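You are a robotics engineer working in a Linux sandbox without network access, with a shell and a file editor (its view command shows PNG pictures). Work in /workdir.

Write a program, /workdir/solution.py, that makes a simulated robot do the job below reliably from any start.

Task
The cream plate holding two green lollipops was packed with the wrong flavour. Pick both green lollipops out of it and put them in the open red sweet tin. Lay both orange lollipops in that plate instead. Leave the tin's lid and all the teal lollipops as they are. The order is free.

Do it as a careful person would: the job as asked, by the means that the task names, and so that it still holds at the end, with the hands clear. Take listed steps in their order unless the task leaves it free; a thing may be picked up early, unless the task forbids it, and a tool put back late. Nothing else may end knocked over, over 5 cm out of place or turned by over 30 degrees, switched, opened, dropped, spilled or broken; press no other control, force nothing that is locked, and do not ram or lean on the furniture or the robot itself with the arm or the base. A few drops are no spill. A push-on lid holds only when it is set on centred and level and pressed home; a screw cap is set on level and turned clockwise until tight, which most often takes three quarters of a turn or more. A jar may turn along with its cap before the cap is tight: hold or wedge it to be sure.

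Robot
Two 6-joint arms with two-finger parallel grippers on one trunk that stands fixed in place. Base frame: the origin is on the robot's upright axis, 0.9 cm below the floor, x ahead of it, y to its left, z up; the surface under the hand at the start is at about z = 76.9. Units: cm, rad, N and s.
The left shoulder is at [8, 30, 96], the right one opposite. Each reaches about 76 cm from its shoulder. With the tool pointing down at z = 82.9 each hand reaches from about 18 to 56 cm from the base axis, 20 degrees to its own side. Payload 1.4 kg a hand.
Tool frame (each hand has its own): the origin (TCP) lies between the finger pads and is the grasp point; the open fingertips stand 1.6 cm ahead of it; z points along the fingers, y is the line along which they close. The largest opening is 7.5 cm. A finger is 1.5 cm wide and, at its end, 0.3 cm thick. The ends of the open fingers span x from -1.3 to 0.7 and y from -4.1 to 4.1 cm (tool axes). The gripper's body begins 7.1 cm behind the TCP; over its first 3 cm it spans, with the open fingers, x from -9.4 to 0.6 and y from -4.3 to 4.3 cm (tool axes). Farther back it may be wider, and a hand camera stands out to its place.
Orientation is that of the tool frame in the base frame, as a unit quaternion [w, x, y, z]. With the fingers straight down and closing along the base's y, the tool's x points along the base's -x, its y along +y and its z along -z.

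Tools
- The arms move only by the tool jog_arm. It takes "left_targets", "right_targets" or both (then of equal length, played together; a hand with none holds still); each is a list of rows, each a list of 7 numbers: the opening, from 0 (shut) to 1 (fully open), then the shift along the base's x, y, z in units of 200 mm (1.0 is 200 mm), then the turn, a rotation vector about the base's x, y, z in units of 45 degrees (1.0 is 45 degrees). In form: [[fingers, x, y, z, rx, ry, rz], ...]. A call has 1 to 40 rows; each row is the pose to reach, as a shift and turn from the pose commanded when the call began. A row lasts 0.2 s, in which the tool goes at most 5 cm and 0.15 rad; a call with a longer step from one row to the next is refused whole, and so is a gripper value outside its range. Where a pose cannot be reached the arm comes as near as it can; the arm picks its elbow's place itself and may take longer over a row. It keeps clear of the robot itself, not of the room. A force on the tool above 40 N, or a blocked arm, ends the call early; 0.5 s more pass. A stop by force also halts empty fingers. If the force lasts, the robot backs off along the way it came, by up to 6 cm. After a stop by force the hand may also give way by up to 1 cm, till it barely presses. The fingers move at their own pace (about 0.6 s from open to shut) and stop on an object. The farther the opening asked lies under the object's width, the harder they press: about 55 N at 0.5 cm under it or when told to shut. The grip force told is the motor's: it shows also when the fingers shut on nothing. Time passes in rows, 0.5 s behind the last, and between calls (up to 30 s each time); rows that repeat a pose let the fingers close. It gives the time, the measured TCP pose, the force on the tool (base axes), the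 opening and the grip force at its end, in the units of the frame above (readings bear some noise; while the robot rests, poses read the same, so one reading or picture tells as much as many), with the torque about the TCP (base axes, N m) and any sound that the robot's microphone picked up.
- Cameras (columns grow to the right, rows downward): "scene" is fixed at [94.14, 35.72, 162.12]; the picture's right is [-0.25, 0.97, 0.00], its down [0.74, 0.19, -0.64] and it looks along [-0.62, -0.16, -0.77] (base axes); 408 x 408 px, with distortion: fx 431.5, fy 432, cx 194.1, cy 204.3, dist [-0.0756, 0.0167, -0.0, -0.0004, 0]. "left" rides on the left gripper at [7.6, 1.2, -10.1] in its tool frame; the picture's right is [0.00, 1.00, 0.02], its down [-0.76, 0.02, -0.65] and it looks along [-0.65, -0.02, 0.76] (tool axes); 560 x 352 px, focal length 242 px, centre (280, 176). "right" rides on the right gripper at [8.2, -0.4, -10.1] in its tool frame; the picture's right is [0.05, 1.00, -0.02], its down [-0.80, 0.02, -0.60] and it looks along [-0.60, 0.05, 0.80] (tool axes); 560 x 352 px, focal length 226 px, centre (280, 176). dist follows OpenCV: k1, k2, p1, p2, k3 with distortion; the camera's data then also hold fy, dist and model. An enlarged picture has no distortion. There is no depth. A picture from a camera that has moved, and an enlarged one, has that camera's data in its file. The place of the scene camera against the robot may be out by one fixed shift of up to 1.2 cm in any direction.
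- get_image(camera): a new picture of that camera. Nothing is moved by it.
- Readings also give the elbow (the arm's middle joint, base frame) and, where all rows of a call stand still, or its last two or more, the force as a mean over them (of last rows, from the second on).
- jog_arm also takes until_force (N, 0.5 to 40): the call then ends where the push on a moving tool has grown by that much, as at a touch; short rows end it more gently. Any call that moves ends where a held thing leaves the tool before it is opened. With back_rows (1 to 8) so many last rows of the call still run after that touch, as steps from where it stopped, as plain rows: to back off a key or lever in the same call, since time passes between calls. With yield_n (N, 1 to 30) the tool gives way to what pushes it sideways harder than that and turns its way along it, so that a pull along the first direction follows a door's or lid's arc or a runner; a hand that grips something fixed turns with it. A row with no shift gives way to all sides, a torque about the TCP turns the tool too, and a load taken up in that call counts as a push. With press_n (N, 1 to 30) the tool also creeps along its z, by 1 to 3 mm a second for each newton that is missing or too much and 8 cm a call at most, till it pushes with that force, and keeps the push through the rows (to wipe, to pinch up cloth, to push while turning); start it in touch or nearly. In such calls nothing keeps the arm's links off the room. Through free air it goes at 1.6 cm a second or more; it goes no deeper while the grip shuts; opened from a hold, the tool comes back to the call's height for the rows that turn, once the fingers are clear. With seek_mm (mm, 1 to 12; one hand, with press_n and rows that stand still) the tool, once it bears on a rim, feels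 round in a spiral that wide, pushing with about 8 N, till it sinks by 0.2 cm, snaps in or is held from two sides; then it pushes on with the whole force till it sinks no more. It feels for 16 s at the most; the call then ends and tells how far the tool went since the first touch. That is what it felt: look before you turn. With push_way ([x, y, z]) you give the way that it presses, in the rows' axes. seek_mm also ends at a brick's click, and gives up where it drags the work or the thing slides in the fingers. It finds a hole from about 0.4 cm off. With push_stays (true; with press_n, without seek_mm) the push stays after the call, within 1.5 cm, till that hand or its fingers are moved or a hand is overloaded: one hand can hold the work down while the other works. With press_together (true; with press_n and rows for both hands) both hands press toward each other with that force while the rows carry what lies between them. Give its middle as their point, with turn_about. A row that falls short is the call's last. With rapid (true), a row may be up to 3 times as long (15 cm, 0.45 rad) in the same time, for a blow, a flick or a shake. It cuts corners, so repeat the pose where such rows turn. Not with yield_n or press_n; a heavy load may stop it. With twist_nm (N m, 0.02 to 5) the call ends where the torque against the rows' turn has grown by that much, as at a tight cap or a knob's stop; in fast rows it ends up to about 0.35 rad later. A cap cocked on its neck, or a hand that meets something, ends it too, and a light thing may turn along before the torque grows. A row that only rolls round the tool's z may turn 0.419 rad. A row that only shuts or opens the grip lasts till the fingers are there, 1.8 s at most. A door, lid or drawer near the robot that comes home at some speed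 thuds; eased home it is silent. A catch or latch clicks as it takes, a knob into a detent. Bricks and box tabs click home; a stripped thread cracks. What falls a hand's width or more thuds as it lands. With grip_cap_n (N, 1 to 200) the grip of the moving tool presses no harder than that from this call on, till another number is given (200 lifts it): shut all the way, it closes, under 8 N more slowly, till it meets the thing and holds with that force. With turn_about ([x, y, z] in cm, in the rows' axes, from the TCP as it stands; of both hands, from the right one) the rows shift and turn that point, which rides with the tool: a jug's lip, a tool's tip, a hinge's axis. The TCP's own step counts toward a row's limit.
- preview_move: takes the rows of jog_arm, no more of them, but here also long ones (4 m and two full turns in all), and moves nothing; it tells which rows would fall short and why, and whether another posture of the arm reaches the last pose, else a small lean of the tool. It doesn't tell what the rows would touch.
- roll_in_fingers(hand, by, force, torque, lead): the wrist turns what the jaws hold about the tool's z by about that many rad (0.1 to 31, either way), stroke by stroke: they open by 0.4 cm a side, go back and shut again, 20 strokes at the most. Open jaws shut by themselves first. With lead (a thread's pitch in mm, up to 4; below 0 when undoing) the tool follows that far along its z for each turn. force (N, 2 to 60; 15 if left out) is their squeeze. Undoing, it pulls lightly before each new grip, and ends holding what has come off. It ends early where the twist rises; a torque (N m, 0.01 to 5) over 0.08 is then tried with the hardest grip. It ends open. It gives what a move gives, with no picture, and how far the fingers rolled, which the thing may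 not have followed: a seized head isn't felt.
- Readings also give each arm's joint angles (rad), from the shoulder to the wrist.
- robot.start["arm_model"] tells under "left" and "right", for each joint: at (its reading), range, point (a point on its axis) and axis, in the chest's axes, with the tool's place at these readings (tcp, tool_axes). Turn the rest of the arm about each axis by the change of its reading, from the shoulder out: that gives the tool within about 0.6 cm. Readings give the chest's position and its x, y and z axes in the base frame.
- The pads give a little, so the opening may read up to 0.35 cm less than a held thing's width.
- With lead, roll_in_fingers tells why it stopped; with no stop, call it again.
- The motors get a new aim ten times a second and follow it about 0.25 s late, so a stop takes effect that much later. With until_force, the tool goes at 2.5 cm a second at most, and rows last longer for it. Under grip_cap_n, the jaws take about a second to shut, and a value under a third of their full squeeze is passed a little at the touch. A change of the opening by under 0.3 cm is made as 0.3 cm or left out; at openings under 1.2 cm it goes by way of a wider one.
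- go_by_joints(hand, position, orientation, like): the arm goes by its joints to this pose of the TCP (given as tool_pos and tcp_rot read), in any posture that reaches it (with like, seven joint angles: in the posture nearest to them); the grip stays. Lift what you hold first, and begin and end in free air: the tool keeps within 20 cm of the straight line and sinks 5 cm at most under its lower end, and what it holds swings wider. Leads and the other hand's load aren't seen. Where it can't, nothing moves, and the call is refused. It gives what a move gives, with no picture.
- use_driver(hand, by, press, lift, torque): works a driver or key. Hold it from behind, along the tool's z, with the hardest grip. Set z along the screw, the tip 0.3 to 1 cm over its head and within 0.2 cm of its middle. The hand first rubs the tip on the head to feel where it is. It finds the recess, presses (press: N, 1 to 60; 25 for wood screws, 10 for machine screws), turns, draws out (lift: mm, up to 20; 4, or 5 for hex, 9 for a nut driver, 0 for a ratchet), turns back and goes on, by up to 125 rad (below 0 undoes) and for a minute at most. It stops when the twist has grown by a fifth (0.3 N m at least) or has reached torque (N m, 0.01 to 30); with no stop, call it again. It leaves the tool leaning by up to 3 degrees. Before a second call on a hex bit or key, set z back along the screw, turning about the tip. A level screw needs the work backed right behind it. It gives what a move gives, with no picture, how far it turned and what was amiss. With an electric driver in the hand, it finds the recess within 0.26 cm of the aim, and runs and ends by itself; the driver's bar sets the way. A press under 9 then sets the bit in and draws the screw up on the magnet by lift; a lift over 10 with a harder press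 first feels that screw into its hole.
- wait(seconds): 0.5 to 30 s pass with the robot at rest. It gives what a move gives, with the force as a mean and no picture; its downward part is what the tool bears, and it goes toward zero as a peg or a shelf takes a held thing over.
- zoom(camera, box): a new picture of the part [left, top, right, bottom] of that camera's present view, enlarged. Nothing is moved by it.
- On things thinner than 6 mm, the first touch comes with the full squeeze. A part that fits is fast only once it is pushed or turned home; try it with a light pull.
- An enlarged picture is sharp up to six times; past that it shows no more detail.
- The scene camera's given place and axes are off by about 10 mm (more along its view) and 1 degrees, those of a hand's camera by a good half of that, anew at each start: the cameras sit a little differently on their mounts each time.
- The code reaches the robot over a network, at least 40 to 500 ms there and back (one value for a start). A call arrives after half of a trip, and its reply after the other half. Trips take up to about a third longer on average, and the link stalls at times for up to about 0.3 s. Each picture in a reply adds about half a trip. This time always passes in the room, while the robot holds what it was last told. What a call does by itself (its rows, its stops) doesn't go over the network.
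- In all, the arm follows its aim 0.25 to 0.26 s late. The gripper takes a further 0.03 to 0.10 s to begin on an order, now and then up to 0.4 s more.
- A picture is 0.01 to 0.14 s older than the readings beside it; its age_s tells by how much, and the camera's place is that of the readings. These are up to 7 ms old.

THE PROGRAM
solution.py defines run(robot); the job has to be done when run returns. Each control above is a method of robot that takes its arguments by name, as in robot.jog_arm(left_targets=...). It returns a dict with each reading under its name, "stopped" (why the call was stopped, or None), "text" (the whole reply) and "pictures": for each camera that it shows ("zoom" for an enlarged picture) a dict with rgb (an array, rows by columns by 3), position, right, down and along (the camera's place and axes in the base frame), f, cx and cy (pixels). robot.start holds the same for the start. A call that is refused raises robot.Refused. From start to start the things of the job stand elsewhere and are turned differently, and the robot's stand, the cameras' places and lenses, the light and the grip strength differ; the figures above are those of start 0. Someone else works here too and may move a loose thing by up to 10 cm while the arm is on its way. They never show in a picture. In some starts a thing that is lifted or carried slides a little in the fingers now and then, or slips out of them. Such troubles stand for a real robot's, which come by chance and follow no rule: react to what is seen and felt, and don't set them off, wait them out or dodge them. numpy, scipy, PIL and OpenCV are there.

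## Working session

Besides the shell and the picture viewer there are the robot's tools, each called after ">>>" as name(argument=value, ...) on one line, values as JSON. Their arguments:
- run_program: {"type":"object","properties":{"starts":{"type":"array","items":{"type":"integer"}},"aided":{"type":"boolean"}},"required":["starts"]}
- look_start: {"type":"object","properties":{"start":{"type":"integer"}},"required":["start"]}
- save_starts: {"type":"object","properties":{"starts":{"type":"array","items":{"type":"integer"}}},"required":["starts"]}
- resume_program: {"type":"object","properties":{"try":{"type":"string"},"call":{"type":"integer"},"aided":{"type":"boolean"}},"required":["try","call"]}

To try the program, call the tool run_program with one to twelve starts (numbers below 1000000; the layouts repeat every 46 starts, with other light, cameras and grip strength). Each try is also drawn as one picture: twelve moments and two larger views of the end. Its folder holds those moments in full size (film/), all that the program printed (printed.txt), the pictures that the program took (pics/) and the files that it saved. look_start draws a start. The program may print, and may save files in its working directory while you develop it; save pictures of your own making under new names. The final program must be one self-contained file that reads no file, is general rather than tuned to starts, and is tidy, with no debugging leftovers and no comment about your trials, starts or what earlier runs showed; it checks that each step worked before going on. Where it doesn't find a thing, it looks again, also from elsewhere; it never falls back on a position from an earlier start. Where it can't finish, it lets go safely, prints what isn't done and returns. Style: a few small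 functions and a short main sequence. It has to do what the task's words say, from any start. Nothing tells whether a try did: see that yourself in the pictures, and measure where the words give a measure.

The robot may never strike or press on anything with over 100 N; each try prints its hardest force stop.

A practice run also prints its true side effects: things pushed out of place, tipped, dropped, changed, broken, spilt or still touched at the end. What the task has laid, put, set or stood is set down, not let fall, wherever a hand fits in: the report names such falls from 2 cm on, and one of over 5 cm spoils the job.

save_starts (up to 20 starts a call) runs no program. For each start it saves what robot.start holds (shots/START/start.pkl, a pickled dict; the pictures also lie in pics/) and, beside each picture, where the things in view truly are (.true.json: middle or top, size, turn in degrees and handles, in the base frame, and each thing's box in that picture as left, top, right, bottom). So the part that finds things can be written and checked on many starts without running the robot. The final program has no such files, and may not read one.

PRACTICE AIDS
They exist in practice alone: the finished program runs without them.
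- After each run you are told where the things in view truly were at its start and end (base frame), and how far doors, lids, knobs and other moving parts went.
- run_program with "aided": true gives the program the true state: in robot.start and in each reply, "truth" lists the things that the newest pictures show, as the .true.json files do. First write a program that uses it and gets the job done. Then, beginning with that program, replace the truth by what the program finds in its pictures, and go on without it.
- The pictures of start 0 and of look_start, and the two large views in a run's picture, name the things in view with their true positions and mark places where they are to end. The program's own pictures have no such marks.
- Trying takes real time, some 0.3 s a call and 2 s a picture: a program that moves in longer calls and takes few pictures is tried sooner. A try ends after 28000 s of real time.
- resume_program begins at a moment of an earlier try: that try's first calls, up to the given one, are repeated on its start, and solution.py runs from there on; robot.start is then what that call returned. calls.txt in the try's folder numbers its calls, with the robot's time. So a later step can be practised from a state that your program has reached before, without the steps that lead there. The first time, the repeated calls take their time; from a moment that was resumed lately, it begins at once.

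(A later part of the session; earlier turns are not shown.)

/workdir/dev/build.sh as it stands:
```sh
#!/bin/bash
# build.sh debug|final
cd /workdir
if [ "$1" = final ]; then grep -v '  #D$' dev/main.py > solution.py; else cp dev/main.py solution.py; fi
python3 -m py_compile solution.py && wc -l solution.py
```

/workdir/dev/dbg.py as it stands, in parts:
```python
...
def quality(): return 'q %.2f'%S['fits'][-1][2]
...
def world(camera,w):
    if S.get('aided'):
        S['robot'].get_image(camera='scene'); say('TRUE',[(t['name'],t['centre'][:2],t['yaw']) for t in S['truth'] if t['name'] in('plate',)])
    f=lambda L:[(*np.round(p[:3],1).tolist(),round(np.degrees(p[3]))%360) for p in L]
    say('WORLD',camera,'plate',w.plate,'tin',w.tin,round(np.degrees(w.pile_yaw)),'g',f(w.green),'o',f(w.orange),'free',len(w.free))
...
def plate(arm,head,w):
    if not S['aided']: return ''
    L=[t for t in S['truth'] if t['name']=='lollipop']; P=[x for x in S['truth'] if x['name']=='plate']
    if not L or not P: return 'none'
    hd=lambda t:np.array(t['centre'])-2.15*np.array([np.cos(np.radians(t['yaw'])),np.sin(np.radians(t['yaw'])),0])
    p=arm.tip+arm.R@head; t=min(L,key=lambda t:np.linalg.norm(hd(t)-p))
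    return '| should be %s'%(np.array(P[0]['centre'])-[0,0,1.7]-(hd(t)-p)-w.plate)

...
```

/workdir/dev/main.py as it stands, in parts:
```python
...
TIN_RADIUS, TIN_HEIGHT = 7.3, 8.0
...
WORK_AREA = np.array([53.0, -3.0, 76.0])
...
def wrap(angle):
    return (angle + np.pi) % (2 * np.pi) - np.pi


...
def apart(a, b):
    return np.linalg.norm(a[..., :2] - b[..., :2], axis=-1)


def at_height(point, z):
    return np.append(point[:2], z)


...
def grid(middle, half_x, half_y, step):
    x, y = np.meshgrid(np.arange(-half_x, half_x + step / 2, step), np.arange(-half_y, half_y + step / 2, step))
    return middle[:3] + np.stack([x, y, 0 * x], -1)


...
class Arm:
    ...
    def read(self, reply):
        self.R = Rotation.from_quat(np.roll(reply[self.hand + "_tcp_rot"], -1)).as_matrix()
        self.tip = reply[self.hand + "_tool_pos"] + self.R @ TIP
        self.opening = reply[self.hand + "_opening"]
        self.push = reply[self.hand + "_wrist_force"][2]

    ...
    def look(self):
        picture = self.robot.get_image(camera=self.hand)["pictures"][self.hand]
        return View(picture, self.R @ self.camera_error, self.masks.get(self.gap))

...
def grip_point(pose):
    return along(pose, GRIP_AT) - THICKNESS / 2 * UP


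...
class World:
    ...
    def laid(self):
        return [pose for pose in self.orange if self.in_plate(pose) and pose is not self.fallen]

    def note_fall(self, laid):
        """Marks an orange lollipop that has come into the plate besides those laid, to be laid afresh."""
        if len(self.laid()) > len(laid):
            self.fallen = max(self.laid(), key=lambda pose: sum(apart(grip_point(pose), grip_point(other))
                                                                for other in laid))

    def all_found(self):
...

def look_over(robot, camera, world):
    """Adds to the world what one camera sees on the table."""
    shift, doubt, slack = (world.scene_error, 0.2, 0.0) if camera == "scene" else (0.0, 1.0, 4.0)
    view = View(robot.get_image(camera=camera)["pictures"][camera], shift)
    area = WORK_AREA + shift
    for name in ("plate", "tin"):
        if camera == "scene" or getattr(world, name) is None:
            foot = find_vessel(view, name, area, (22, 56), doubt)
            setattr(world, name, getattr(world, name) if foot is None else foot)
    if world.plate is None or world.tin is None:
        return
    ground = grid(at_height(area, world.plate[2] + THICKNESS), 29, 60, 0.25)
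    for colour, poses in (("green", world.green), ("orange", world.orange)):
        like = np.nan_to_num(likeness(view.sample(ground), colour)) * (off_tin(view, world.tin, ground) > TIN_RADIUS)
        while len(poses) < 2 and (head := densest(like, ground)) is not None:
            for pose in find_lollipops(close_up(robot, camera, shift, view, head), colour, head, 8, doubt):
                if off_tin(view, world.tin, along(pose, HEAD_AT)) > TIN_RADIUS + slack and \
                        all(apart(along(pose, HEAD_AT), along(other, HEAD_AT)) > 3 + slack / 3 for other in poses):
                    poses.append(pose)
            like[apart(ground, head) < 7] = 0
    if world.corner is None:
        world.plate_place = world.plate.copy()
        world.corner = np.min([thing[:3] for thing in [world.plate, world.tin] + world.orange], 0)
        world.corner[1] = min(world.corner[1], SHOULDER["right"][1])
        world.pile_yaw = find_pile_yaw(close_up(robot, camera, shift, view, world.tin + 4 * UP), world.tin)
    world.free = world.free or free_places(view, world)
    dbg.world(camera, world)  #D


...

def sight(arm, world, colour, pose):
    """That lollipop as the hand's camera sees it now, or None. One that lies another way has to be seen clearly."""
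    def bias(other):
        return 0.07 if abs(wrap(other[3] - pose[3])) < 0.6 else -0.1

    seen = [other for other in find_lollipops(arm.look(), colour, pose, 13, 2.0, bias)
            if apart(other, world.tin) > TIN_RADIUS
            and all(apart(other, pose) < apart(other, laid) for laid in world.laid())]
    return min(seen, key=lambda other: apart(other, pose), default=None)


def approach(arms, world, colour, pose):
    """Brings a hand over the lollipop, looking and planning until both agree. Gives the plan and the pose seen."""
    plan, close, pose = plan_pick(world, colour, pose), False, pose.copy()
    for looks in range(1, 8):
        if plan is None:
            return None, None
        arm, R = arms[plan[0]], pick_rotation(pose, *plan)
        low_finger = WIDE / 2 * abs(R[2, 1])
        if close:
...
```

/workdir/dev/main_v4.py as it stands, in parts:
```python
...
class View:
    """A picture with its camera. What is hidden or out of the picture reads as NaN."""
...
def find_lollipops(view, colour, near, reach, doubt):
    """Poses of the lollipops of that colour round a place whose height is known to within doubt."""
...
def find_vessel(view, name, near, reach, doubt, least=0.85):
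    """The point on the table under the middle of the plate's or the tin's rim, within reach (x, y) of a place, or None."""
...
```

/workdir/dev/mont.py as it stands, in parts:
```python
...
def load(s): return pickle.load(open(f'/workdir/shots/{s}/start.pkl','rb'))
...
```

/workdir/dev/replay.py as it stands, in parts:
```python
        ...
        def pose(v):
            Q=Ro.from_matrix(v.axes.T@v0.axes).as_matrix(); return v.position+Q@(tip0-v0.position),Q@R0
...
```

View /workdir/dev/m.png

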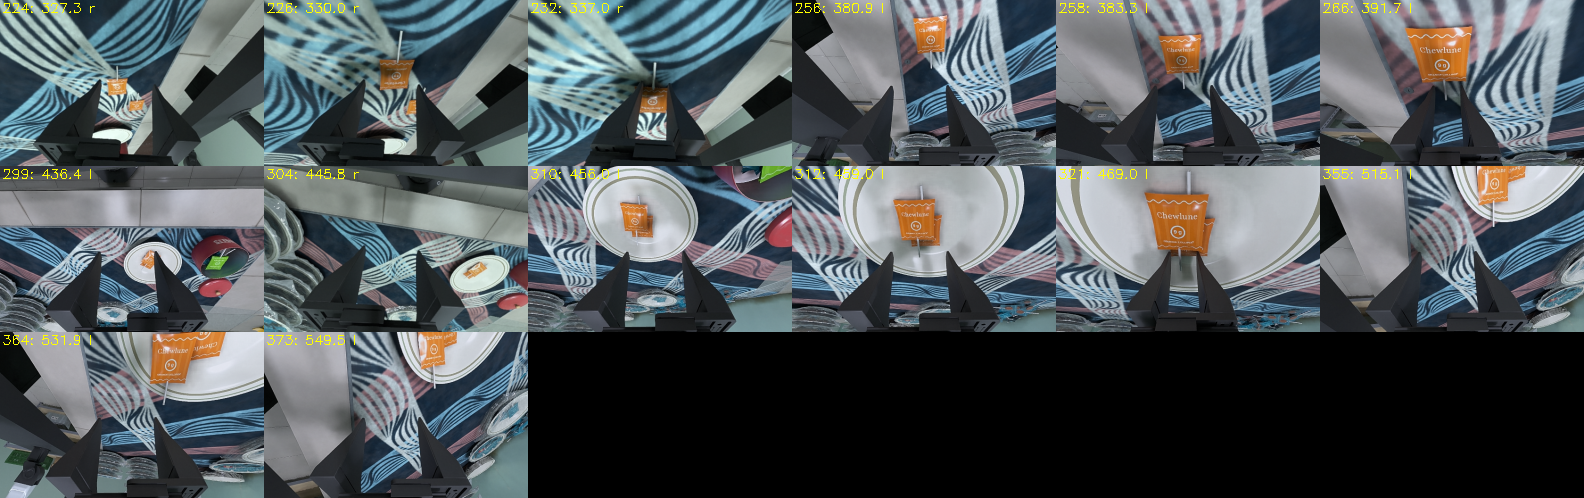

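```bash
cd /workdir && cat dev/plateerr.py; grep -n -A32 "^def hover" dev/main_v4.py | head -60; cat > dev/t18.py <<'P'
import sys,json,glob,cv2,numpy as np
sys.path.insert(0,'/workdir/dev'); import main as M, dbg
d='runs/043_start223'
calls=[l.split() for l in open(d+'/calls.txt')]; calls=[c for c in calls if c[3] in('get_image','zoom')]
pics=sorted(glob.glob(d+'/pics/*.png'))[3:]; by={int(c[0]):p for c,p in zip(calls,pics)}
def V(n):
    p=by[n]; pic=json.load(open(p[:-3]+'json')); pic['rgb']=cv2.imread(p)[...,::-1]; return M.View(pic)
print([(n,p[-12:]) for n,p in by.items() if 294<n<312])
for n,zs in ((295,(296,297)),(299,(300,)),(304,(305,)),(310,(310,)),(350,(351,352)),(355,(355,)),(364,(364,))):
    v=V(n); doubt=0.2 if 'scene' in by[n] else 1.0
    pl=M.find_vessel(v,'plate',np.array([50,23,76.]),(10,10),doubt); print(n,by[n][-9:],'plate',pl,dbg.quality())
    for z in zs:
        dbg.S['fits']=[]
        print('    ',[p[:4] for p in M.find_lollipops(V(z),'orange',np.array([49,20,77.]),10,doubt)],[round(float(f[2]),2) for f in dbg.S['fits']])
P
python3 dev/t18.py
```

```text
import re,glob,sys,numpy as np
np.set_printoptions(precision=2,suppress=True)
V=lambda s:np.array([float(x) for x in s.replace(',',' ').split()])
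rows=[];G=[]
for pat in sys.argv[1:]:
  for f in sorted(glob.glob(f'/workdir/runs/{pat}_*/log.txt')):
    pend=None
    for l in open(f):
        if (m:=re.search(r"TRUE \[\('plate', \[(.*?)\], (.*?)\)",l)):
            if pend is not None: G.append((*pend,np.hypot(*(V(m[1])-tp)),(float(m[2])-ty+180)%360-180,f.split('/')[-2])); pend=None
            tp=V(m[1]); ty=float(m[2])
        if (m:=re.search(r"WORLD scene plate \[(.*?)\]",l)): wp=V(m[1]); seen=np.zeros(3); first=None
        if (m:=re.search(r"plan (\w+) \[(.*?)\]",l)) and first is None: first=V(m[2]); col=m[1]
        if (m:=re.search(r"seen \w+ \[(.*?)\]",l)): seen+=V(m[1])
        if (m:=re.search(r" over .*true-head \[(.*?)\].*on plate",l)) and col=='orange':
            rows.append((*(tp-V(m[1])[:2]-wp[:2]),*seen[:2],np.hypot(*(first-np.r_[wp,0])[:2])))
        if (m:=re.search(r" down .*/([\d.]+)/[-\d.]+ \| true-head .* yaw (\S+) .*on plate \[(.*?)\]",l)) and col=='orange':
            y=np.radians(float(m[2])); g=V(m[3])[:2]+4.85*np.array([np.cos(y),np.sin(y)]); pend=(np.hypot(*g),float(m[1]))
a=np.array(rows); a=a[np.hypot(a[:,2],a[:,3])<3.5]
print(len(a),'needed rms',np.sqrt((a[:,:2]**2).mean(0)),'mean',a[:,:2].mean(0))
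for k in (.5,.7,1): r=a[:,:2]-k*a[:,2:4]; print(k,'rms',np.sqrt((r**2).mean(0)),'mean',r.mean(0),'max',np.abs(r).max(0))
for g in sorted(G,key=lambda g:-abs(g[3]))[:14]: print('grip r %.1f drift %.1f plate %.1f %+.0f %s'%g)
g=np.array([x[:4] for x in G])
for lo,hi in ((0,4),(4,5),(5,5.5),(5.5,6),(6,7),(7,12)): b=g[(g[:,0]>=lo)&(g[:,0]<hi)]; print(lo,hi,len(b),np.abs(b).mean(0) if len(b) else '')
752:def hover(arm, world, colour, lean, place, head):
753-    """Brings the lollipop over its spot, looking and planning anew until both agree. Gives the spot and the rotation, or None."""
754-    height = CARRY_HEIGHT
755-    for _ in range(6):
756-        put = plan_put(world, arm.hand, lean, spots_for(world, colour, place))
757-        if put is None:
758-            break
759-        spot, R = put
760-        over = at_height(along(spot, HEAD_AT) - R @ head, world.plate[2] + height)
761-        arm.travel(over, R, over[2])
762-        if arm.blocked or not arm.holds():
763-            break
764-        if place != "table" and height == CARRY_HEIGHT and has_moved(arm.robot, world, place):
765-            continue
766-        if place != "tin":
767-            return put
768-        view = arm.look()
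769-        seen = find_vessel(view, "tin", world.tin, (6, 6), 1.2, least=0.55)
770-        dbg.say('  aim', height, None if seen is None else seen - world.tin, dbg.quality())  #D
771-        if seen is None or droops(arm, view, lean):
772-            break
773-        error = seen - world.tin
774-        world.shift(error)
775-        world.tin[:], spot[:3] = seen, spot[:3] + error
776-        if np.linalg.norm(error) < 1.5:
777-            if height < CARRY_HEIGHT:
778-                return put
779-            height = TIN_HEIGHT + 3.5
780-    return None
781-
782-
783-def release(arm, world):
784-    arm.grip(1.6)
[(295, '33_scene.png'), (296, '334_zoom.png'), (297, '335_zoom.png'), (299, '337_left.png'), (300, '338_zoom.png'), (304, '42_right.png'), (305, '343_zoom.png'), (310, '349_left.png')]
295 scene.png plate [48.06 20.46 76.22] q 1.68
     [] []
     [array([46.61, 19.  , 77.01,  5.68])] [1.35, 1.35]
299 _left.png plate [50.33 24.36 76.77] q 1.69
     [] [0.71]
304 right.png plate [50.07 23.66 79.16] q 1.87
     [array([50.23, 23.48, 80.06,  5.7 ])] [1.23, 0.74]
310 _left.png plate [50.47 22.29 76.11] q 1.67
     [array([49.6 , 20.43, 77.82, -0.58])] [1.26, 1.26]
350 scene.png plate [49.61 20.59 76.22] q 1.67
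     [] []
     [array([44.89, 13.12, 76.85,  4.9 ]), array([47.69, 20.24, 76.97,  1.99])] [1.4, 1.19]
355 _left.png plate [50.56 22.77 76.28] q 1.07
     [array([47.69, 15.07, 79.21,  5.03])] [1.04]
364 _left.png plate [49.96 22.13 75.68] q 0.93
     [array([47.23, 14.98, 79.46,  4.99])] [1.31, 0.66]
```

```bash
cd /workdir && grep -H "should be" runs/*/log.txt | cut -c6-170 | head -50
```

```text
030_start10/log.txt:  345   PLATE [-1.58 -0.3   0.51] q 1.07 yaw 45 lean [  0.  10. -10.] cost 0.0 | should be [-1.18  0.71  1.14]
030_start10/log.txt:  400   PLATE [-0.83  0.14  0.75] q 1.27 yaw 210 lean [180.  18. -10.] cost 0.1 | should be [-1.47  0.11  0.96]
030_start11/log.txt:  229   PLATE [-0.4  -0.3  -0.62] q 1.64 yaw 90 lean [180.   0.   0.] cost 0.0 | should be [-1.4  -0.31 -0.78]
030_start11/log.txt:  309   PLATE [ 0.29  0.7  -0.28] q 1.05 yaw 120 lean [  0.  18. -10.] cost 0.3 | should be [-1.03 -0.02  0.36]
030_start164/log.txt:  171   PLATE [-0.71  0.5   0.21] q 1.60 yaw 285 lean [180.   0. -10.] cost 0.0 | should be [-0.73  0.04  0.69]
030_start164/log.txt:  326   PLATE [-0.4   0.4   0.36] q 1.46 yaw 255 lean [180.  10. -20.] cost 0.2 | should be [-0.78  0.09  0.93]
030_start168/log.txt:  340   PLATE [0.24 2.17 1.73] q 1.29 yaw 135 lean [  0.  10. -20.] cost 1.9 | should be [-0.65  1.7   1.93]
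030_start168/log.txt:  423   PLATE [2.49 0.72 3.51] q 0.97 yaw 300 lean [ 0. 25. 38.] cost 3.0 | should be [-0.1   2.26  3.51]
030_start170/log.txt:  289   PLATE [0.37 2.16 0.34] q 1.20 yaw 135 lean [  0.  10. -10.] cost 0.5 | should be [-0.86  2.06  0.61]
030_start170/log.txt:  350   PLATE [2.04 2.35 1.21] q 1.18 yaw 270 lean [ 0.  0. 20.] cost 0.4 | should be [0.58 1.01 0.73]
030_start5/log.txt:  170   PLATE [ 7.18 -0.06  0.02] q 1.04 yaw 0 lean [ 0. 25. 10.] cost 0.1 | should be [0.02 0.14 0.27]
030_start5/log.txt:  215   PLATE [-0.37 -0.47 -0.22] q 1.35 yaw 165 lean [180.   0.   0.] cost 0.0 | should be [-0.2  -0.34 -0.08]
```

```bash
cd /workdir && cp dev/main.py dev/main_v9.py && python3 - <<'P'
s=open('dev/main.py').read()
old=s[s.index("def look_over("):s.index("    ground = grid(at_height(area")]
new='''def look_over(robot, camera, world):
    """Adds to the world what one camera sees on the table."""
    shift, doubt, slack = (world.scene_error, 0.2, 0.0) if camera == "scene" else (0.0, 1.0, 4.0)
    view = View(robot.get_image(camera=camera)["pictures"][camera], shift)
    area = WORK_AREA + shift
    for name in ("plate", "tin"):
        if camera == "scene" or getattr(world, name) is None:
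            foot = find_vessel(view, name, area, (22, 56), doubt)
            setattr(world, name, getattr(world, name) if foot is None else foot)
    if world.plate is None or world.tin is None:
        return
    if camera != "scene" and (foot := find_vessel(view, "plate", world.plate, (8, 8), doubt, least=1.1)) is not None:
        shift = world.plate - foot  # the cameras are made to agree on the plate
        view.position += shift
'''
s=s.replace(old,new)
old=s[s.index("def sight("):s.index("def approach(")]
new='''def sight(arm, world, colour, pose):
    """That lollipop as the hand's camera sees it now, or None. One that lies another way has to be seen clearly."""
    def bias(other):
        return 0.07 if abs(wrap(other[3] - pose[3])) < 0.6 else -0.1

    seen = [other for other in find_lollipops(arm.look(), colour, pose, 13, 2.0, bias)
            if apart(other, world.tin) > TIN_RADIUS
            and all(mismatch(other, pose) < mismatch(other, laid) for laid in world.laid())]
    return min(seen, key=lambda other: mismatch(other, pose), default=None)


'''
s=s.replace(old,new)
s=s.replace('''def at_height(point, z):''','''def mismatch(a, b):
    """How far two poses differ in place and yaw."""
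    return apart(a, b) + 4 * abs(wrap(a[3] - b[3]))


def at_height(point, z):''')
s=s.replace('''            self.fallen = max(self.laid(), key=lambda pose: sum(apart(grip_point(pose), grip_point(other))
                                                                for other in laid))
''','''            self.fallen = max(self.laid(), key=lambda pose: sum(mismatch(pose, other) for other in laid))
''')
s=s.replace('''        if place != "tin":
            return put
''','''        if place == "plate": _v = find_vessel(arm.look(), "plate", world.plate, (7, 7), 1.2, least=0); dbg.say('  PLATE', _v - world.plate, dbg.quality(), dbg.put, dbg.plate(arm, head, world))  #D
        if place != "tin":
            return put
''')
open('dev/main.py','w').write(s)
P
dev/build.sh debug; python3 dev/scenes.py runs/043_start214 58 8 40 0 800
```

```text
993 solution.py
14
```

View /workdir/dev/m.png

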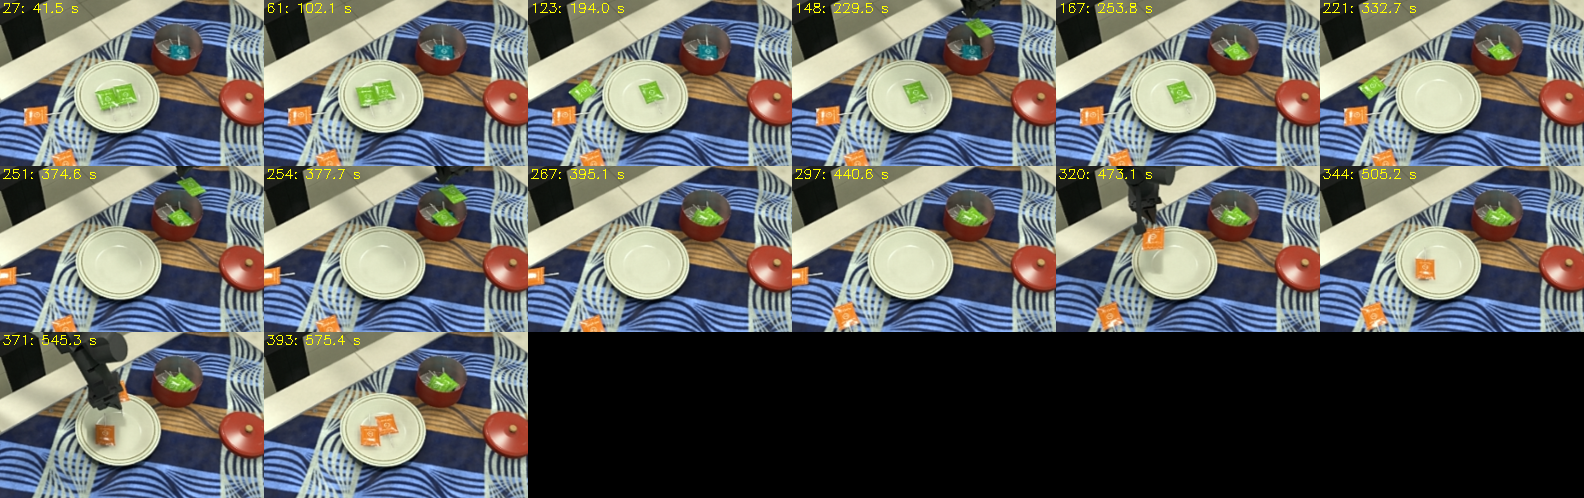

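>>> run_program(starts=[223,214,224,225,226,227,228,229,230,231,232,233], aided=true)

```text
start 223: the program ran to its end; ended at 471 s after 343 calls; force stops 0; side effects: none; picture: runs/044_start223/film.png
truly, at the start (base frame, cm): lollipop middle [50.4, 26.1, 77.2], turned 5.0 degrees; tin top [45.1, 46.4, 76.7], turned -93.0 degrees; lollipop middle [50.3, 20.4, 77.4], turned -6.0 degrees; lollipop middle [38.9, -2.2, 76.7], turned -86.0 degrees; plate middle [49.7, 23.3, 78.0], turned -91.0 degrees; lollipop middle [46.4, -12.9, 76.7], turned -88.0 degrees; lollipop gift pack middle [34.2, -62.4, 82.3], turned -13.0 degrees; lollipop gift pack middle [34.2, -62.3, 78.3], turned 177.0 degrees; lollipop middle [45.3, 47.7, 80.3], turned 137.0 degrees; sweet tin middle [45.1, 46.4, 80.3], turned -93.0 degrees; lollipop middle [45.3, 44.9, 79.5], turned -138.0 degrees; lollipop middle [44.9, 47.1, 78.7], turned 157.0 degrees; lollipop middle [44.9, 45.5, 77.9], turned -158.0 degrees; lollipop gift pack middle [61.3, -61.2, 90.3], turned 2.0 degrees; lollipop gift pack middle [61.3, -61.5, 86.3], turned -173.0 degrees; lollipop gift pack middle [60.5, -61.6, 82.3], turned 167.0 degrees
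truly, at the end (base frame, cm): lollipop middle [44.9, 46.1, 81.1], turned -134.0 degrees; tin top [45.1, 46.4, 76.7], turned -93.0 degrees; lollipop middle [45.0, 46.4, 81.9], turned -122.0 degrees; lollipop middle [48.8, 23.5, 77.8], turned -1.0 degrees; plate middle [50.6, 23.6, 78.0], turned -93.0 degrees; lollipop middle [47.0, 19.2, 78.3], turned -157.0 degrees; lollipop gift pack middle [34.1, -63.1, 90.3], turned -8.0 degrees; sweet tin middle [45.1, 46.4, 80.3], turned -93.0 degrees; lollipop middle [45.3, 47.6, 80.3], turned 137.0 degrees; lollipop gift pack middle [34.1, -62.8, 86.3], turned 177.0 degrees; lollipop middle [45.3, 44.9, 79.5], turned -138.0 degrees; lollipop gift pack middle [34.2, -62.4, 82.3], turned -13.0 degrees; lollipop gift pack middle [34.2, -62.3, 78.3], turned 177.0 degrees; lollipop gift pack middle [61.4, -59.8, 98.3], turned 7.0 degrees
Done.
t 471.1

start 214: the program ran to its end; ended at 698 s after 484 calls; force stops 0; side effects: none; picture: runs/044_start214/film.png
truly, at the start (base frame, cm): lollipop middle [63.1, 1.4, 76.9], turned -27.0 degrees; tin top [60.3, 23.9, 76.2], turned -93.0 degrees; lollipop middle [61.1, -3.4, 76.9], turned -22.0 degrees; lollipop middle [51.9, -19.8, 76.2], turned 59.0 degrees; plate middle [60.7, -0.4, 77.5], turned -112.0 degrees; lollipop middle [69.1, -23.6, 76.2], turned -16.0 degrees; sweet tin middle [60.3, 23.9, 79.8], turned -93.0 degrees; lollipop middle [60.5, 25.2, 79.8], turned 137.0 degrees; lollipop middle [60.5, 22.5, 79.0], turned -138.0 degrees; lollipop middle [60.1, 24.6, 78.2], turned 157.0 degrees
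truly, at the end (base frame, cm): lollipop middle [59.8, 24.5, 81.4], turned 163.0 degrees; tin top [60.3, 23.9, 76.2], turned -93.0 degrees; lollipop middle [59.0, 24.3, 80.6], turned 173.0 degrees; lollipop middle [58.9, -2.1, 77.0], turned 139.0 degrees; plate middle [61.8, 0.3, 77.5], turned -112.0 degrees; lollipop middle [62.4, 1.8, 76.7], turned -26.0 degrees; lollipop gift pack middle [36.4, -69.4, 89.8], turned -50.0 degrees; lollipop gift pack middle [37.0, -69.2, 85.8], turned 135.0 degrees; lollipop gift pack middle [37.6, -68.9, 81.8], turned -55.0 degrees; lollipop gift pack middle [37.8, -68.9, 77.8], turned 135.0 degrees; sweet tin middle [60.3, 23.9, 79.8], turned -93.0 degrees; lollipop middle [60.4, 25.4, 79.8], turned 137.0 degrees
Done.
t 694.0

start 224: the program ran to its end; ended at 528 s after 419 calls; force stops 0; side effects: none; picture: runs/044_start224/film.png
truly, at the start (base frame, cm): lollipop middle [56.7, 12.8, 77.1], turned -13.0 degrees; lollipop middle [55.6, 7.6, 77.1], turned -12.0 degrees; lollipop middle [58.9, -8.8, 76.5], turned -12.0 degrees; plate middle [54.7, 10.5, 77.8], turned -102.0 degrees; lollipop middle [58.6, -28.6, 76.5], turned -106.0 degrees; lollipop gift pack middle [39.3, -66.4, 78.1], turned 171.0 degrees; sweet tin middle [50.2, 31.4, 80.1], turned -92.0 degrees; lollipop middle [50.4, 32.7, 80.1], turned 138.0 degrees
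truly, at the end (base frame, cm): lollipop middle [47.5, 29.8, 79.4], turned 132.0 degrees; lollipop middle [48.9, 29.7, 80.7], turned 99.0 degrees; lollipop middle [58.5, 10.1, 76.9], turned -58.0 degrees; plate middle [55.8, 9.6, 77.8], turned -104.0 degrees; lollipop middle [54.0, 6.7, 77.1], turned -42.0 degrees; sweet tin middle [50.2, 31.4, 80.1], turned -92.0 degrees; lollipop middle [50.2, 31.7, 80.8], turned 140.0 degrees; lollipop middle [50.6, 29.6, 78.9], turned -139.0 degrees; lollipop gift pack middle [39.2, -67.2, 90.1], turned -14.0 degrees; lollipop middle [50.3, 32.1, 78.6], turned 158.0 degrees; lollipop middle [50.1, 30.6, 77.7], turned -157.0 degrees; lollipop gift pack middle [39.3, -66.9, 86.1], turned 171.0 degrees; lollipop gift pack middle [39.3, -66.4, 82.1], turned -19.0 degrees; lollipop gift pack middle [39.3, -66.4, 78.1], turned 171.0 degrees
Done.
t 524.8

start 225: the program ran to its end; ended at 525 s after 475 calls; force stops 0; side effects: none; picture: runs/044_start225/film.png
truly, at the start (base frame, cm): lollipop middle [62.7, 12.6, 76.1], turned -8.0 degrees; lollipop middle [62.0, 7.4, 76.1], turned -7.0 degrees; lollipop middle [51.6, -8.9, 75.5], turned -139.0 degrees; plate middle [60.9, 10.2, 76.8], turned -97.0 degrees; lollipop middle [64.9, -8.5, 75.5], turned 60.0 degrees; sweet tin middle [55.5, 31.1, 79.1], turned -84.0 degrees; lollipop middle [55.5, 32.4, 79.1], turned 146.0 degrees; lollipop middle [55.9, 29.7, 78.3], turned -129.0 degrees; lollipop middle [55.4, 30.2, 76.7], turned -149.0 degrees
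truly, at the end (base frame, cm): lollipop middle [55.2, 30.8, 79.8], turned -170.0 degrees; lollipop middle [54.8, 30.9, 80.6], turned -170.0 degrees; lollipop middle [61.1, 7.9, 75.9], turned -138.0 degrees; plate middle [60.3, 9.8, 76.8], turned -101.0 degrees; lollipop middle [57.9, 11.9, 76.2], turned 58.0 degrees; sweet tin middle [55.5, 31.1, 79.1], turned -84.0 degrees; lollipop middle [55.5, 32.4, 79.0], turned 147.0 degrees; lollipop middle [55.9, 29.7, 78.2], turned -129.0 degrees; lollipop gift pack middle [53.2, -64.7, 89.1], turned 4.0 degrees; lollipop gift pack middle [53.2, -64.4, 85.1], turned -171.0 degrees; lollipop gift pack middle [53.1, -64.0, 81.1], turned -1.0 degrees
Done.
t 521.8

start 226: the program ran to its end; ended at 489 s after 327 calls; force stops 0; side effects: none; picture: runs/044_start226/film.png
truly, at the start (base frame, cm): lollipop middle [52.4, -5.2, 76.1], turned -70.0 degrees; tin top [43.9, 17.4, 75.4], turned -93.0 degrees; lollipop middle [47.5, -6.2, 76.0], turned -67.0 degrees; lollipop middle [32.5, -36.9, 75.4], turned -106.0 degrees; plate middle [49.4, -5.0, 76.7], turned -153.0 degrees; lollipop middle [54.4, -26.1, 75.4], turned 135.0 degrees; lollipop middle [44.1, 18.8, 79.0], turned 137.0 degrees; sweet tin middle [43.9, 17.4, 79.0], turned -93.0 degrees; lollipop middle [44.1, 16.0, 78.2], turned -138.0 degrees; lollipop middle [43.7, 18.2, 77.4], turned 157.0 degrees; lollipop middle [43.7, 16.6, 76.6], turned -158.0 degrees; lollipop middle [43.5, 17.5, 75.8], turned 177.0 degrees; lid middle [64.3, 30.3, 77.2], turned -113.0 degrees
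truly, at the end (base frame, cm): lollipop middle [43.2, 16.9, 79.8], turned 172.0 degrees; lollipop middle [42.8, 16.8, 80.6], turned -170.0 degrees; lollipop middle [51.8, -6.0, 76.0], turned -79.0 degrees; plate middle [49.4, -5.1, 76.7], turned -153.0 degrees; lollipop middle [46.1, -6.0, 76.1], turned 109.0 degrees; lollipop gift pack middle [29.9, -65.0, 89.0], turned -62.0 degrees; lollipop gift pack middle [30.2, -64.8, 85.0], turned 123.0 degrees; lollipop gift pack middle [30.6, -64.6, 81.0], turned -67.0 degrees; sweet tin middle [43.9, 17.4, 79.0], turned -93.0 degrees; lollipop middle [44.2, 18.7, 79.0], turned 138.0 degrees; lollipop middle [44.3, 15.9, 78.2], turned -136.0 degrees; lollipop middle [43.8, 18.1, 77.4], turned 158.0 degrees; lollipop middle [43.8, 16.6, 76.6], turned -158.0 degrees; lollipop gift pack middle [30.6, -64.6, 77.0], turned 123.0 degrees
Done.
t 484.1

start 227: the program ran to its end; ended at 331 s after 320 calls; force stops 0; side effects: none; picture: runs/044_start227/film.png
truly, at the start (base frame, cm): lollipop middle [60.3, -6.6, 77.6], turned 161.0 degrees; tin top [66.4, 18.8, 77.0], turned -93.0 degrees; lollipop middle [61.9, -1.6, 77.6], turned 162.0 degrees; lollipop middle [55.8, -35.6, 77.0], turned -27.0 degrees; plate middle [62.5, -4.6, 78.3], turned 71.0 degrees; lollipop middle [72.3, -29.5, 77.0], turned -145.0 degrees; sweet tin middle [66.4, 18.8, 80.6], turned -93.0 degrees; lollipop middle [66.6, 20.1, 80.6], turned 137.0 degrees; lollipop middle [66.6, 17.3, 79.8], turned -138.0 degrees
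truly, at the end (base frame, cm): lollipop middle [66.9, 18.8, 81.4], turned 160.0 degrees; tin top [66.4, 18.8, 77.0], turned -93.0 degrees; lollipop middle [65.3, 18.9, 82.2], turned 169.0 degrees; lollipop middle [59.5, -6.8, 77.7], turned -63.0 degrees; plate middle [62.4, -4.8, 78.3], turned 75.0 degrees; lollipop middle [64.7, -6.2, 77.5], turned -100.0 degrees; lollipop gift pack middle [34.3, -75.3, 90.6], turned 18.0 degrees; lollipop gift pack middle [34.2, -75.0, 86.6], turned -157.0 degrees; lollipop gift pack middle [34.0, -74.6, 82.6], turned 13.0 degrees
Done.
t 328.6

start 228: the program ran to its end; ended at 378 s after 355 calls; force stops 0; side effects: none; picture: runs/044_start228/film.png
truly, at the start (base frame, cm): lollipop middle [45.5, 26.2, 77.4], turned -8.0 degrees; tin top [42.4, 45.3, 76.7], turned -88.0 degrees; lollipop middle [44.7, 21.0, 77.4], turned -7.0 degrees; lollipop middle [37.8, -10.8, 76.7], turned -79.0 degrees; plate middle [43.6, 23.8, 78.0], turned -98.0 degrees; lollipop middle [57.7, -9.7, 76.7], turned -127.0 degrees; lollipop middle [42.4, 46.6, 80.3], turned 142.0 degrees; sweet tin middle [42.4, 45.3, 80.3], turned -88.0 degrees; lollipop middle [42.7, 43.9, 79.5], turned -133.0 degrees; lollipop middle [42.1, 46.0, 78.7], turned 162.0 degrees; lollipop middle [42.2, 44.4, 77.9], turned -153.0 degrees; lollipop middle [42.0, 45.3, 77.1], turned -178.0 degrees; lollipop gift pack middle [69.1, -62.3, 90.3], turned 7.0 degrees; lollipop gift pack middle [69.1, -61.4, 94.3], turned -180.0 degrees; lollipop gift pack middle [69.1, -60.9, 98.3], turned 12.0 degrees; lollipop gift pack middle [68.3, -62.7, 82.3], turned 172.0 degrees
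truly, at the end (base frame, cm): lollipop middle [41.4, 45.1, 81.1], turned 178.0 degrees; lollipop middle [42.3, 45.6, 81.9], turned 178.0 degrees; lollipop middle [43.6, 22.5, 77.2], turned -6.0 degrees; plate middle [43.7, 24.6, 78.0], turned -95.0 degrees; lollipop middle [45.0, 23.0, 77.7], turned -113.0 degrees; lollipop middle [42.1, 46.3, 80.3], turned 141.0 degrees; sweet tin middle [42.4, 45.3, 80.3], turned -88.0 degrees; lollipop gift pack middle [42.3, -66.8, 90.3], turned -3.0 degrees; lollipop gift pack middle [42.3, -66.5, 86.3], turned -178.0 degrees; lollipop gift pack middle [42.3, -66.1, 82.3], turned -8.0 degrees; lollipop gift pack middle [42.3, -66.0, 78.3], turned -178.0 degrees
Done.
t 375.8

start 229: the program ran to its end; ended at 423 s after 371 calls; force stops 0; side effects: none; picture: runs/044_start229/film.png
truly, at the start (base frame, cm): lollipop middle [61.5, -0.3, 77.9], turned -10.0 degrees; tin top [46.1, 25.8, 77.2], turned -91.0 degrees; lollipop middle [60.7, -5.5, 77.8], turned -9.0 degrees; lollipop middle [43.9, -20.9, 77.2], turned -86.0 degrees; plate middle [59.6, -2.7, 78.5], turned -99.0 degrees; lollipop middle [53.4, -22.4, 77.2], turned -99.0 degrees; lollipop middle [46.2, 27.1, 80.8], turned 139.0 degrees; sweet tin middle [46.1, 25.8, 80.8], turned -91.0 degrees; lollipop middle [46.3, 24.3, 80.0], turned -136.0 degrees; lollipop middle [45.9, 26.5, 79.2], turned 159.0 degrees; lollipop middle [45.9, 24.9, 78.4], turned -156.0 degrees; lollipop middle [45.8, 25.8, 77.6], turned 179.0 degrees; lid middle [66.5, 31.1, 79.0], turned -84.0 degrees; lollipop gift pack middle [39.3, -63.0, 82.8], turned 16.0 degrees; lollipop gift pack middle [39.6, -63.6, 90.8], turned 21.0 degrees; lollipop gift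 pack middle [39.4, -63.4, 86.8], turned -154.0 degrees
truly, at the end (base frame, cm): lollipop middle [45.3, 26.4, 81.6], turned 169.0 degrees; tin top [46.1, 25.8, 77.2], turned -91.0 degrees; lollipop middle [45.3, 26.3, 82.4], turned 169.0 degrees; lollipop middle [58.4, -2.3, 77.7], turned -108.0 degrees; plate middle [60.1, -2.4, 78.5], turned -98.0 degrees; lollipop middle [58.1, -4.2, 78.2], turned 169.0 degrees; lollipop gift pack middle [39.6, -63.6, 90.8], turned 21.0 degrees; sweet tin middle [46.1, 25.8, 80.8], turned -91.0 degrees; lollipop middle [46.1, 27.1, 80.8], turned 139.0 degrees; lollipop middle [46.3, 24.3, 80.0], turned -136.0 degrees; lollipop gift pack middle [39.4, -63.4, 86.8], turned -154.0 degrees; lollipop middle [45.8, 26.5, 79.2], turned 159.0 degrees; lollipop middle [45.9, 24.9, 78.4], turned -156.0 degrees; lollipop gift pack middle [39.3, -63.0, 82.8], turned 16.0 degrees; lollipop middle [45.7, 25.8, 77.6], turned 179.0 degrees; lollipop gift pack middle [39.2, -62.9, 78.8], turned -154.0 degrees
Done.
t 419.7

start 230: the program ran to its end; ended at 251 s after 228 calls; force stops 0; side effects: none; picture: runs/044_start230/film.png
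truly, at the start (base frame, cm): lollipop middle [53.9, 19.6, 77.9], turned -86.0 degrees; tin top [39.5, 46.1, 77.3], turned -84.0 degrees; lollipop middle [48.6, 19.2, 77.9], turned -85.0 degrees; lollipop middle [43.2, -6.7, 77.3], turned -56.0 degrees; plate middle [51.1, 20.9, 78.6], turned -175.0 degrees; lollipop middle [51.5, -1.6, 77.3], turned 97.0 degrees; lollipop middle [39.5, 47.4, 80.9], turned 146.0 degrees; lollipop middle [39.9, 44.7, 80.1], turned -129.0 degrees; sweet tin middle [39.5, 46.1, 80.9], turned -84.0 degrees; lollipop middle [39.2, 46.8, 79.3], turned 166.0 degrees; lollipop middle [39.4, 45.2, 78.5], turned -149.0 degrees; lollipop middle [39.1, 46.1, 77.7], turned -174.0 degrees; lollipop gift pack middle [42.2, -57.6, 82.9], turned -20.0 degrees; lollipop gift pack middle [42.1, -58.4, 90.9], turned -15.0 degrees; lollipop gift pack middle [42.2, -58.1, 86.9], turned 170.0 degrees; lollipop gift pack middle [42.2, -57.6, 78.9], turned 170.0 degrees
truly, at the end (base frame, cm): lollipop middle [38.8, 46.6, 82.4], turned -169.0 degrees; lollipop middle [38.9, 46.3, 81.6], turned -168.0 degrees; lollipop middle [50.7, 18.6, 77.8], turned 3.0 degrees; plate middle [50.5, 20.7, 78.6], turned -177.0 degrees; lollipop middle [50.0, 23.0, 77.9], turned 168.0 degrees; sweet tin middle [39.5, 46.1, 80.9], turned -84.0 degrees; lollipop middle [39.5, 47.4, 80.8], turned 146.0 degrees; lollipop middle [39.9, 44.7, 80.0], turned -129.0 degrees; lollipop gift pack middle [42.1, -58.4, 90.9], turned -15.0 degrees; lollipop gift pack middle [42.2, -58.1, 86.9], turned 170.0 degrees; lollipop gift pack middle [42.2, -57.6, 82.9], turned -20.0 degrees; lollipop gift pack middle [42.2, -57.6, 78.9], turned 170.0 degrees
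Done.
t 248.5

start 231: the program ran to its end; ended at 241 s after 240 calls; force stops 0; side effects: none; picture: runs/044_start231/film.png
truly, at the start (base frame, cm): lollipop middle [54.7, 9.9, 76.4], turned 82.0 degrees; lollipop middle [59.8, 10.0, 76.4], turned 81.0 degrees; lollipop middle [46.1, -16.8, 75.8], turned -26.0 degrees; plate middle [57.0, 9.0, 77.1], turned -9.0 degrees; lollipop middle [66.5, -27.6, 75.8], turned -109.0 degrees; sweet tin middle [53.3, 30.3, 79.4], turned -88.0 degrees; lollipop middle [53.4, 31.6, 79.4], turned 142.0 degrees; lollipop middle [53.6, 28.9, 78.6], turned -133.0 degrees
truly, at the end (base frame, cm): lollipop middle [52.6, 31.0, 80.1], turned 162.0 degrees; tin top [53.3, 30.3, 75.8], turned -88.0 degrees; lollipop middle [52.9, 30.7, 80.9], turned 161.0 degrees; lollipop middle [55.1, 6.6, 76.4], turned -70.0 degrees; plate middle [57.5, 8.6, 77.1], turned -12.0 degrees; lollipop middle [60.3, 8.7, 76.3], turned -72.0 degrees; lollipop gift pack middle [40.3, -62.2, 89.4], turned -19.0 degrees; lollipop gift pack middle [40.3, -61.9, 85.4], turned 166.0 degrees; lollipop gift pack middle [40.4, -61.4, 81.4], turned -24.0 degrees; sweet tin middle [53.3, 30.3, 79.4], turned -88.0 degrees; lollipop middle [53.4, 31.6, 79.3], turned 142.0 degrees; lollipop gift pack middle [40.5, -61.4, 77.4], turned 166.0 degrees; lollipop middle [53.6, 28.9, 78.5], turned -133.0 degrees; lollipop middle [53.1, 31.0, 77.7], turned 162.0 degrees; lollipop middle [53.2, 29.4, 77.0], turned -153.0 degrees; lollipop middle [53.0, 30.3, 76.2], turned -178.0 degrees
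Done.
t 238.3

start 232: the program ran to its end; ended at 363 s after 336 calls; force stops 0; side effects: none; picture: runs/044_start232/film.png
truly, at the start (base frame, cm): lollipop middle [44.8, -19.3, 76.1], turned -22.0 degrees; tin top [44.0, 2.3, 75.5], turned -93.0 degrees; lollipop middle [42.9, -24.2, 76.1], turned -21.0 degrees; lollipop middle [35.6, -39.9, 75.5], turned 26.0 degrees; plate middle [42.4, -21.2, 76.8], turned -112.0 degrees; lollipop middle [47.5, -42.8, 75.5], turned -106.0 degrees; lollipop gift pack middle [35.3, -65.0, 89.1], turned -3.0 degrees; lollipop middle [44.1, 3.6, 79.1], turned 137.0 degrees; sweet tin middle [44.0, 2.3, 79.1], turned -93.0 degrees; lollipop middle [44.1, 0.8, 78.3], turned -138.0 degrees; lollipop gift pack middle [35.3, -64.7, 85.1], turned -178.0 degrees; lollipop middle [43.8, 3.0, 77.5], turned 157.0 degrees; lollipop middle [43.7, 1.4, 76.7], turned -158.0 degrees; lollipop gift pack middle [35.3, -64.3, 81.1], turned -8.0 degrees; lollipop gift pack middle [35.3, -64.2, 77.1], turned -178.0 degrees; lid middle [62.1, 11.3, 77.3], turned -85.0 degrees
truly, at the end (base frame, cm): lollipop middle [43.7, 1.9, 80.6], turned -169.0 degrees; lollipop middle [43.5, 1.8, 79.8], turned -173.0 degrees; lollipop middle [44.6, -19.3, 76.0], turned -17.0 degrees; plate middle [42.7, -21.2, 76.8], turned -111.0 degrees; lollipop middle [42.6, -23.9, 76.1], turned 3.0 degrees; lollipop gift pack middle [35.3, -65.0, 89.1], turned -3.0 degrees; lollipop gift pack middle [35.3, -64.7, 85.1], turned -178.0 degrees; lollipop gift pack middle [35.3, -64.3, 81.1], turned -8.0 degrees; lollipop gift pack middle [35.3, -64.2, 77.1], turned -178.0 degrees
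Done.
t 360.3

start 233: the program ran to its end; ended at 505 s after 335 calls; force stops 0; side effects: none; picture: runs/044_start233/film.png
truly, at the start (base frame, cm): lollipop middle [60.4, -1.4, 76.8], turned -12.0 degrees; tin top [60.9, 19.2, 76.2], turned -96.0 degrees; lollipop middle [59.3, -6.5, 76.8], turned -11.0 degrees; lollipop middle [44.7, -22.5, 76.2], turned 40.0 degrees; plate middle [58.4, -3.6, 77.5], turned -102.0 degrees; lollipop middle [59.5, -27.0, 76.2], turned 13.0 degrees; sweet tin middle [60.9, 19.2, 79.8], turned -96.0 degrees; lollipop middle [61.1, 20.5, 79.8], turned 134.0 degrees; lollipop middle [61.0, 17.8, 79.0], turned -141.0 degrees; lollipop middle [60.7, 20.0, 78.2], turned 154.0 degrees
truly, at the end (base frame, cm): lollipop middle [61.3, 19.5, 80.6], turned 171.0 degrees; tin top [60.9, 19.2, 76.2], turned -96.0 degrees; lollipop middle [60.7, 19.3, 81.4], turned -178.0 degrees; lollipop middle [55.7, -4.3, 76.8], turned -89.0 degrees; plate middle [58.8, -3.4, 77.5], turned -102.0 degrees; lollipop middle [61.3, -4.7, 76.8], turned 71.0 degrees; lollipop gift pack middle [31.9, -69.8, 89.8], turned 26.0 degrees; lollipop gift pack middle [31.7, -69.6, 85.8], turned -149.0 degrees; lollipop gift pack middle [31.5, -69.2, 81.8], turned 21.0 degrees; lollipop gift pack middle [31.5, -69.2, 77.8], turned -149.0 degrees
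Done.
t 501.0
```

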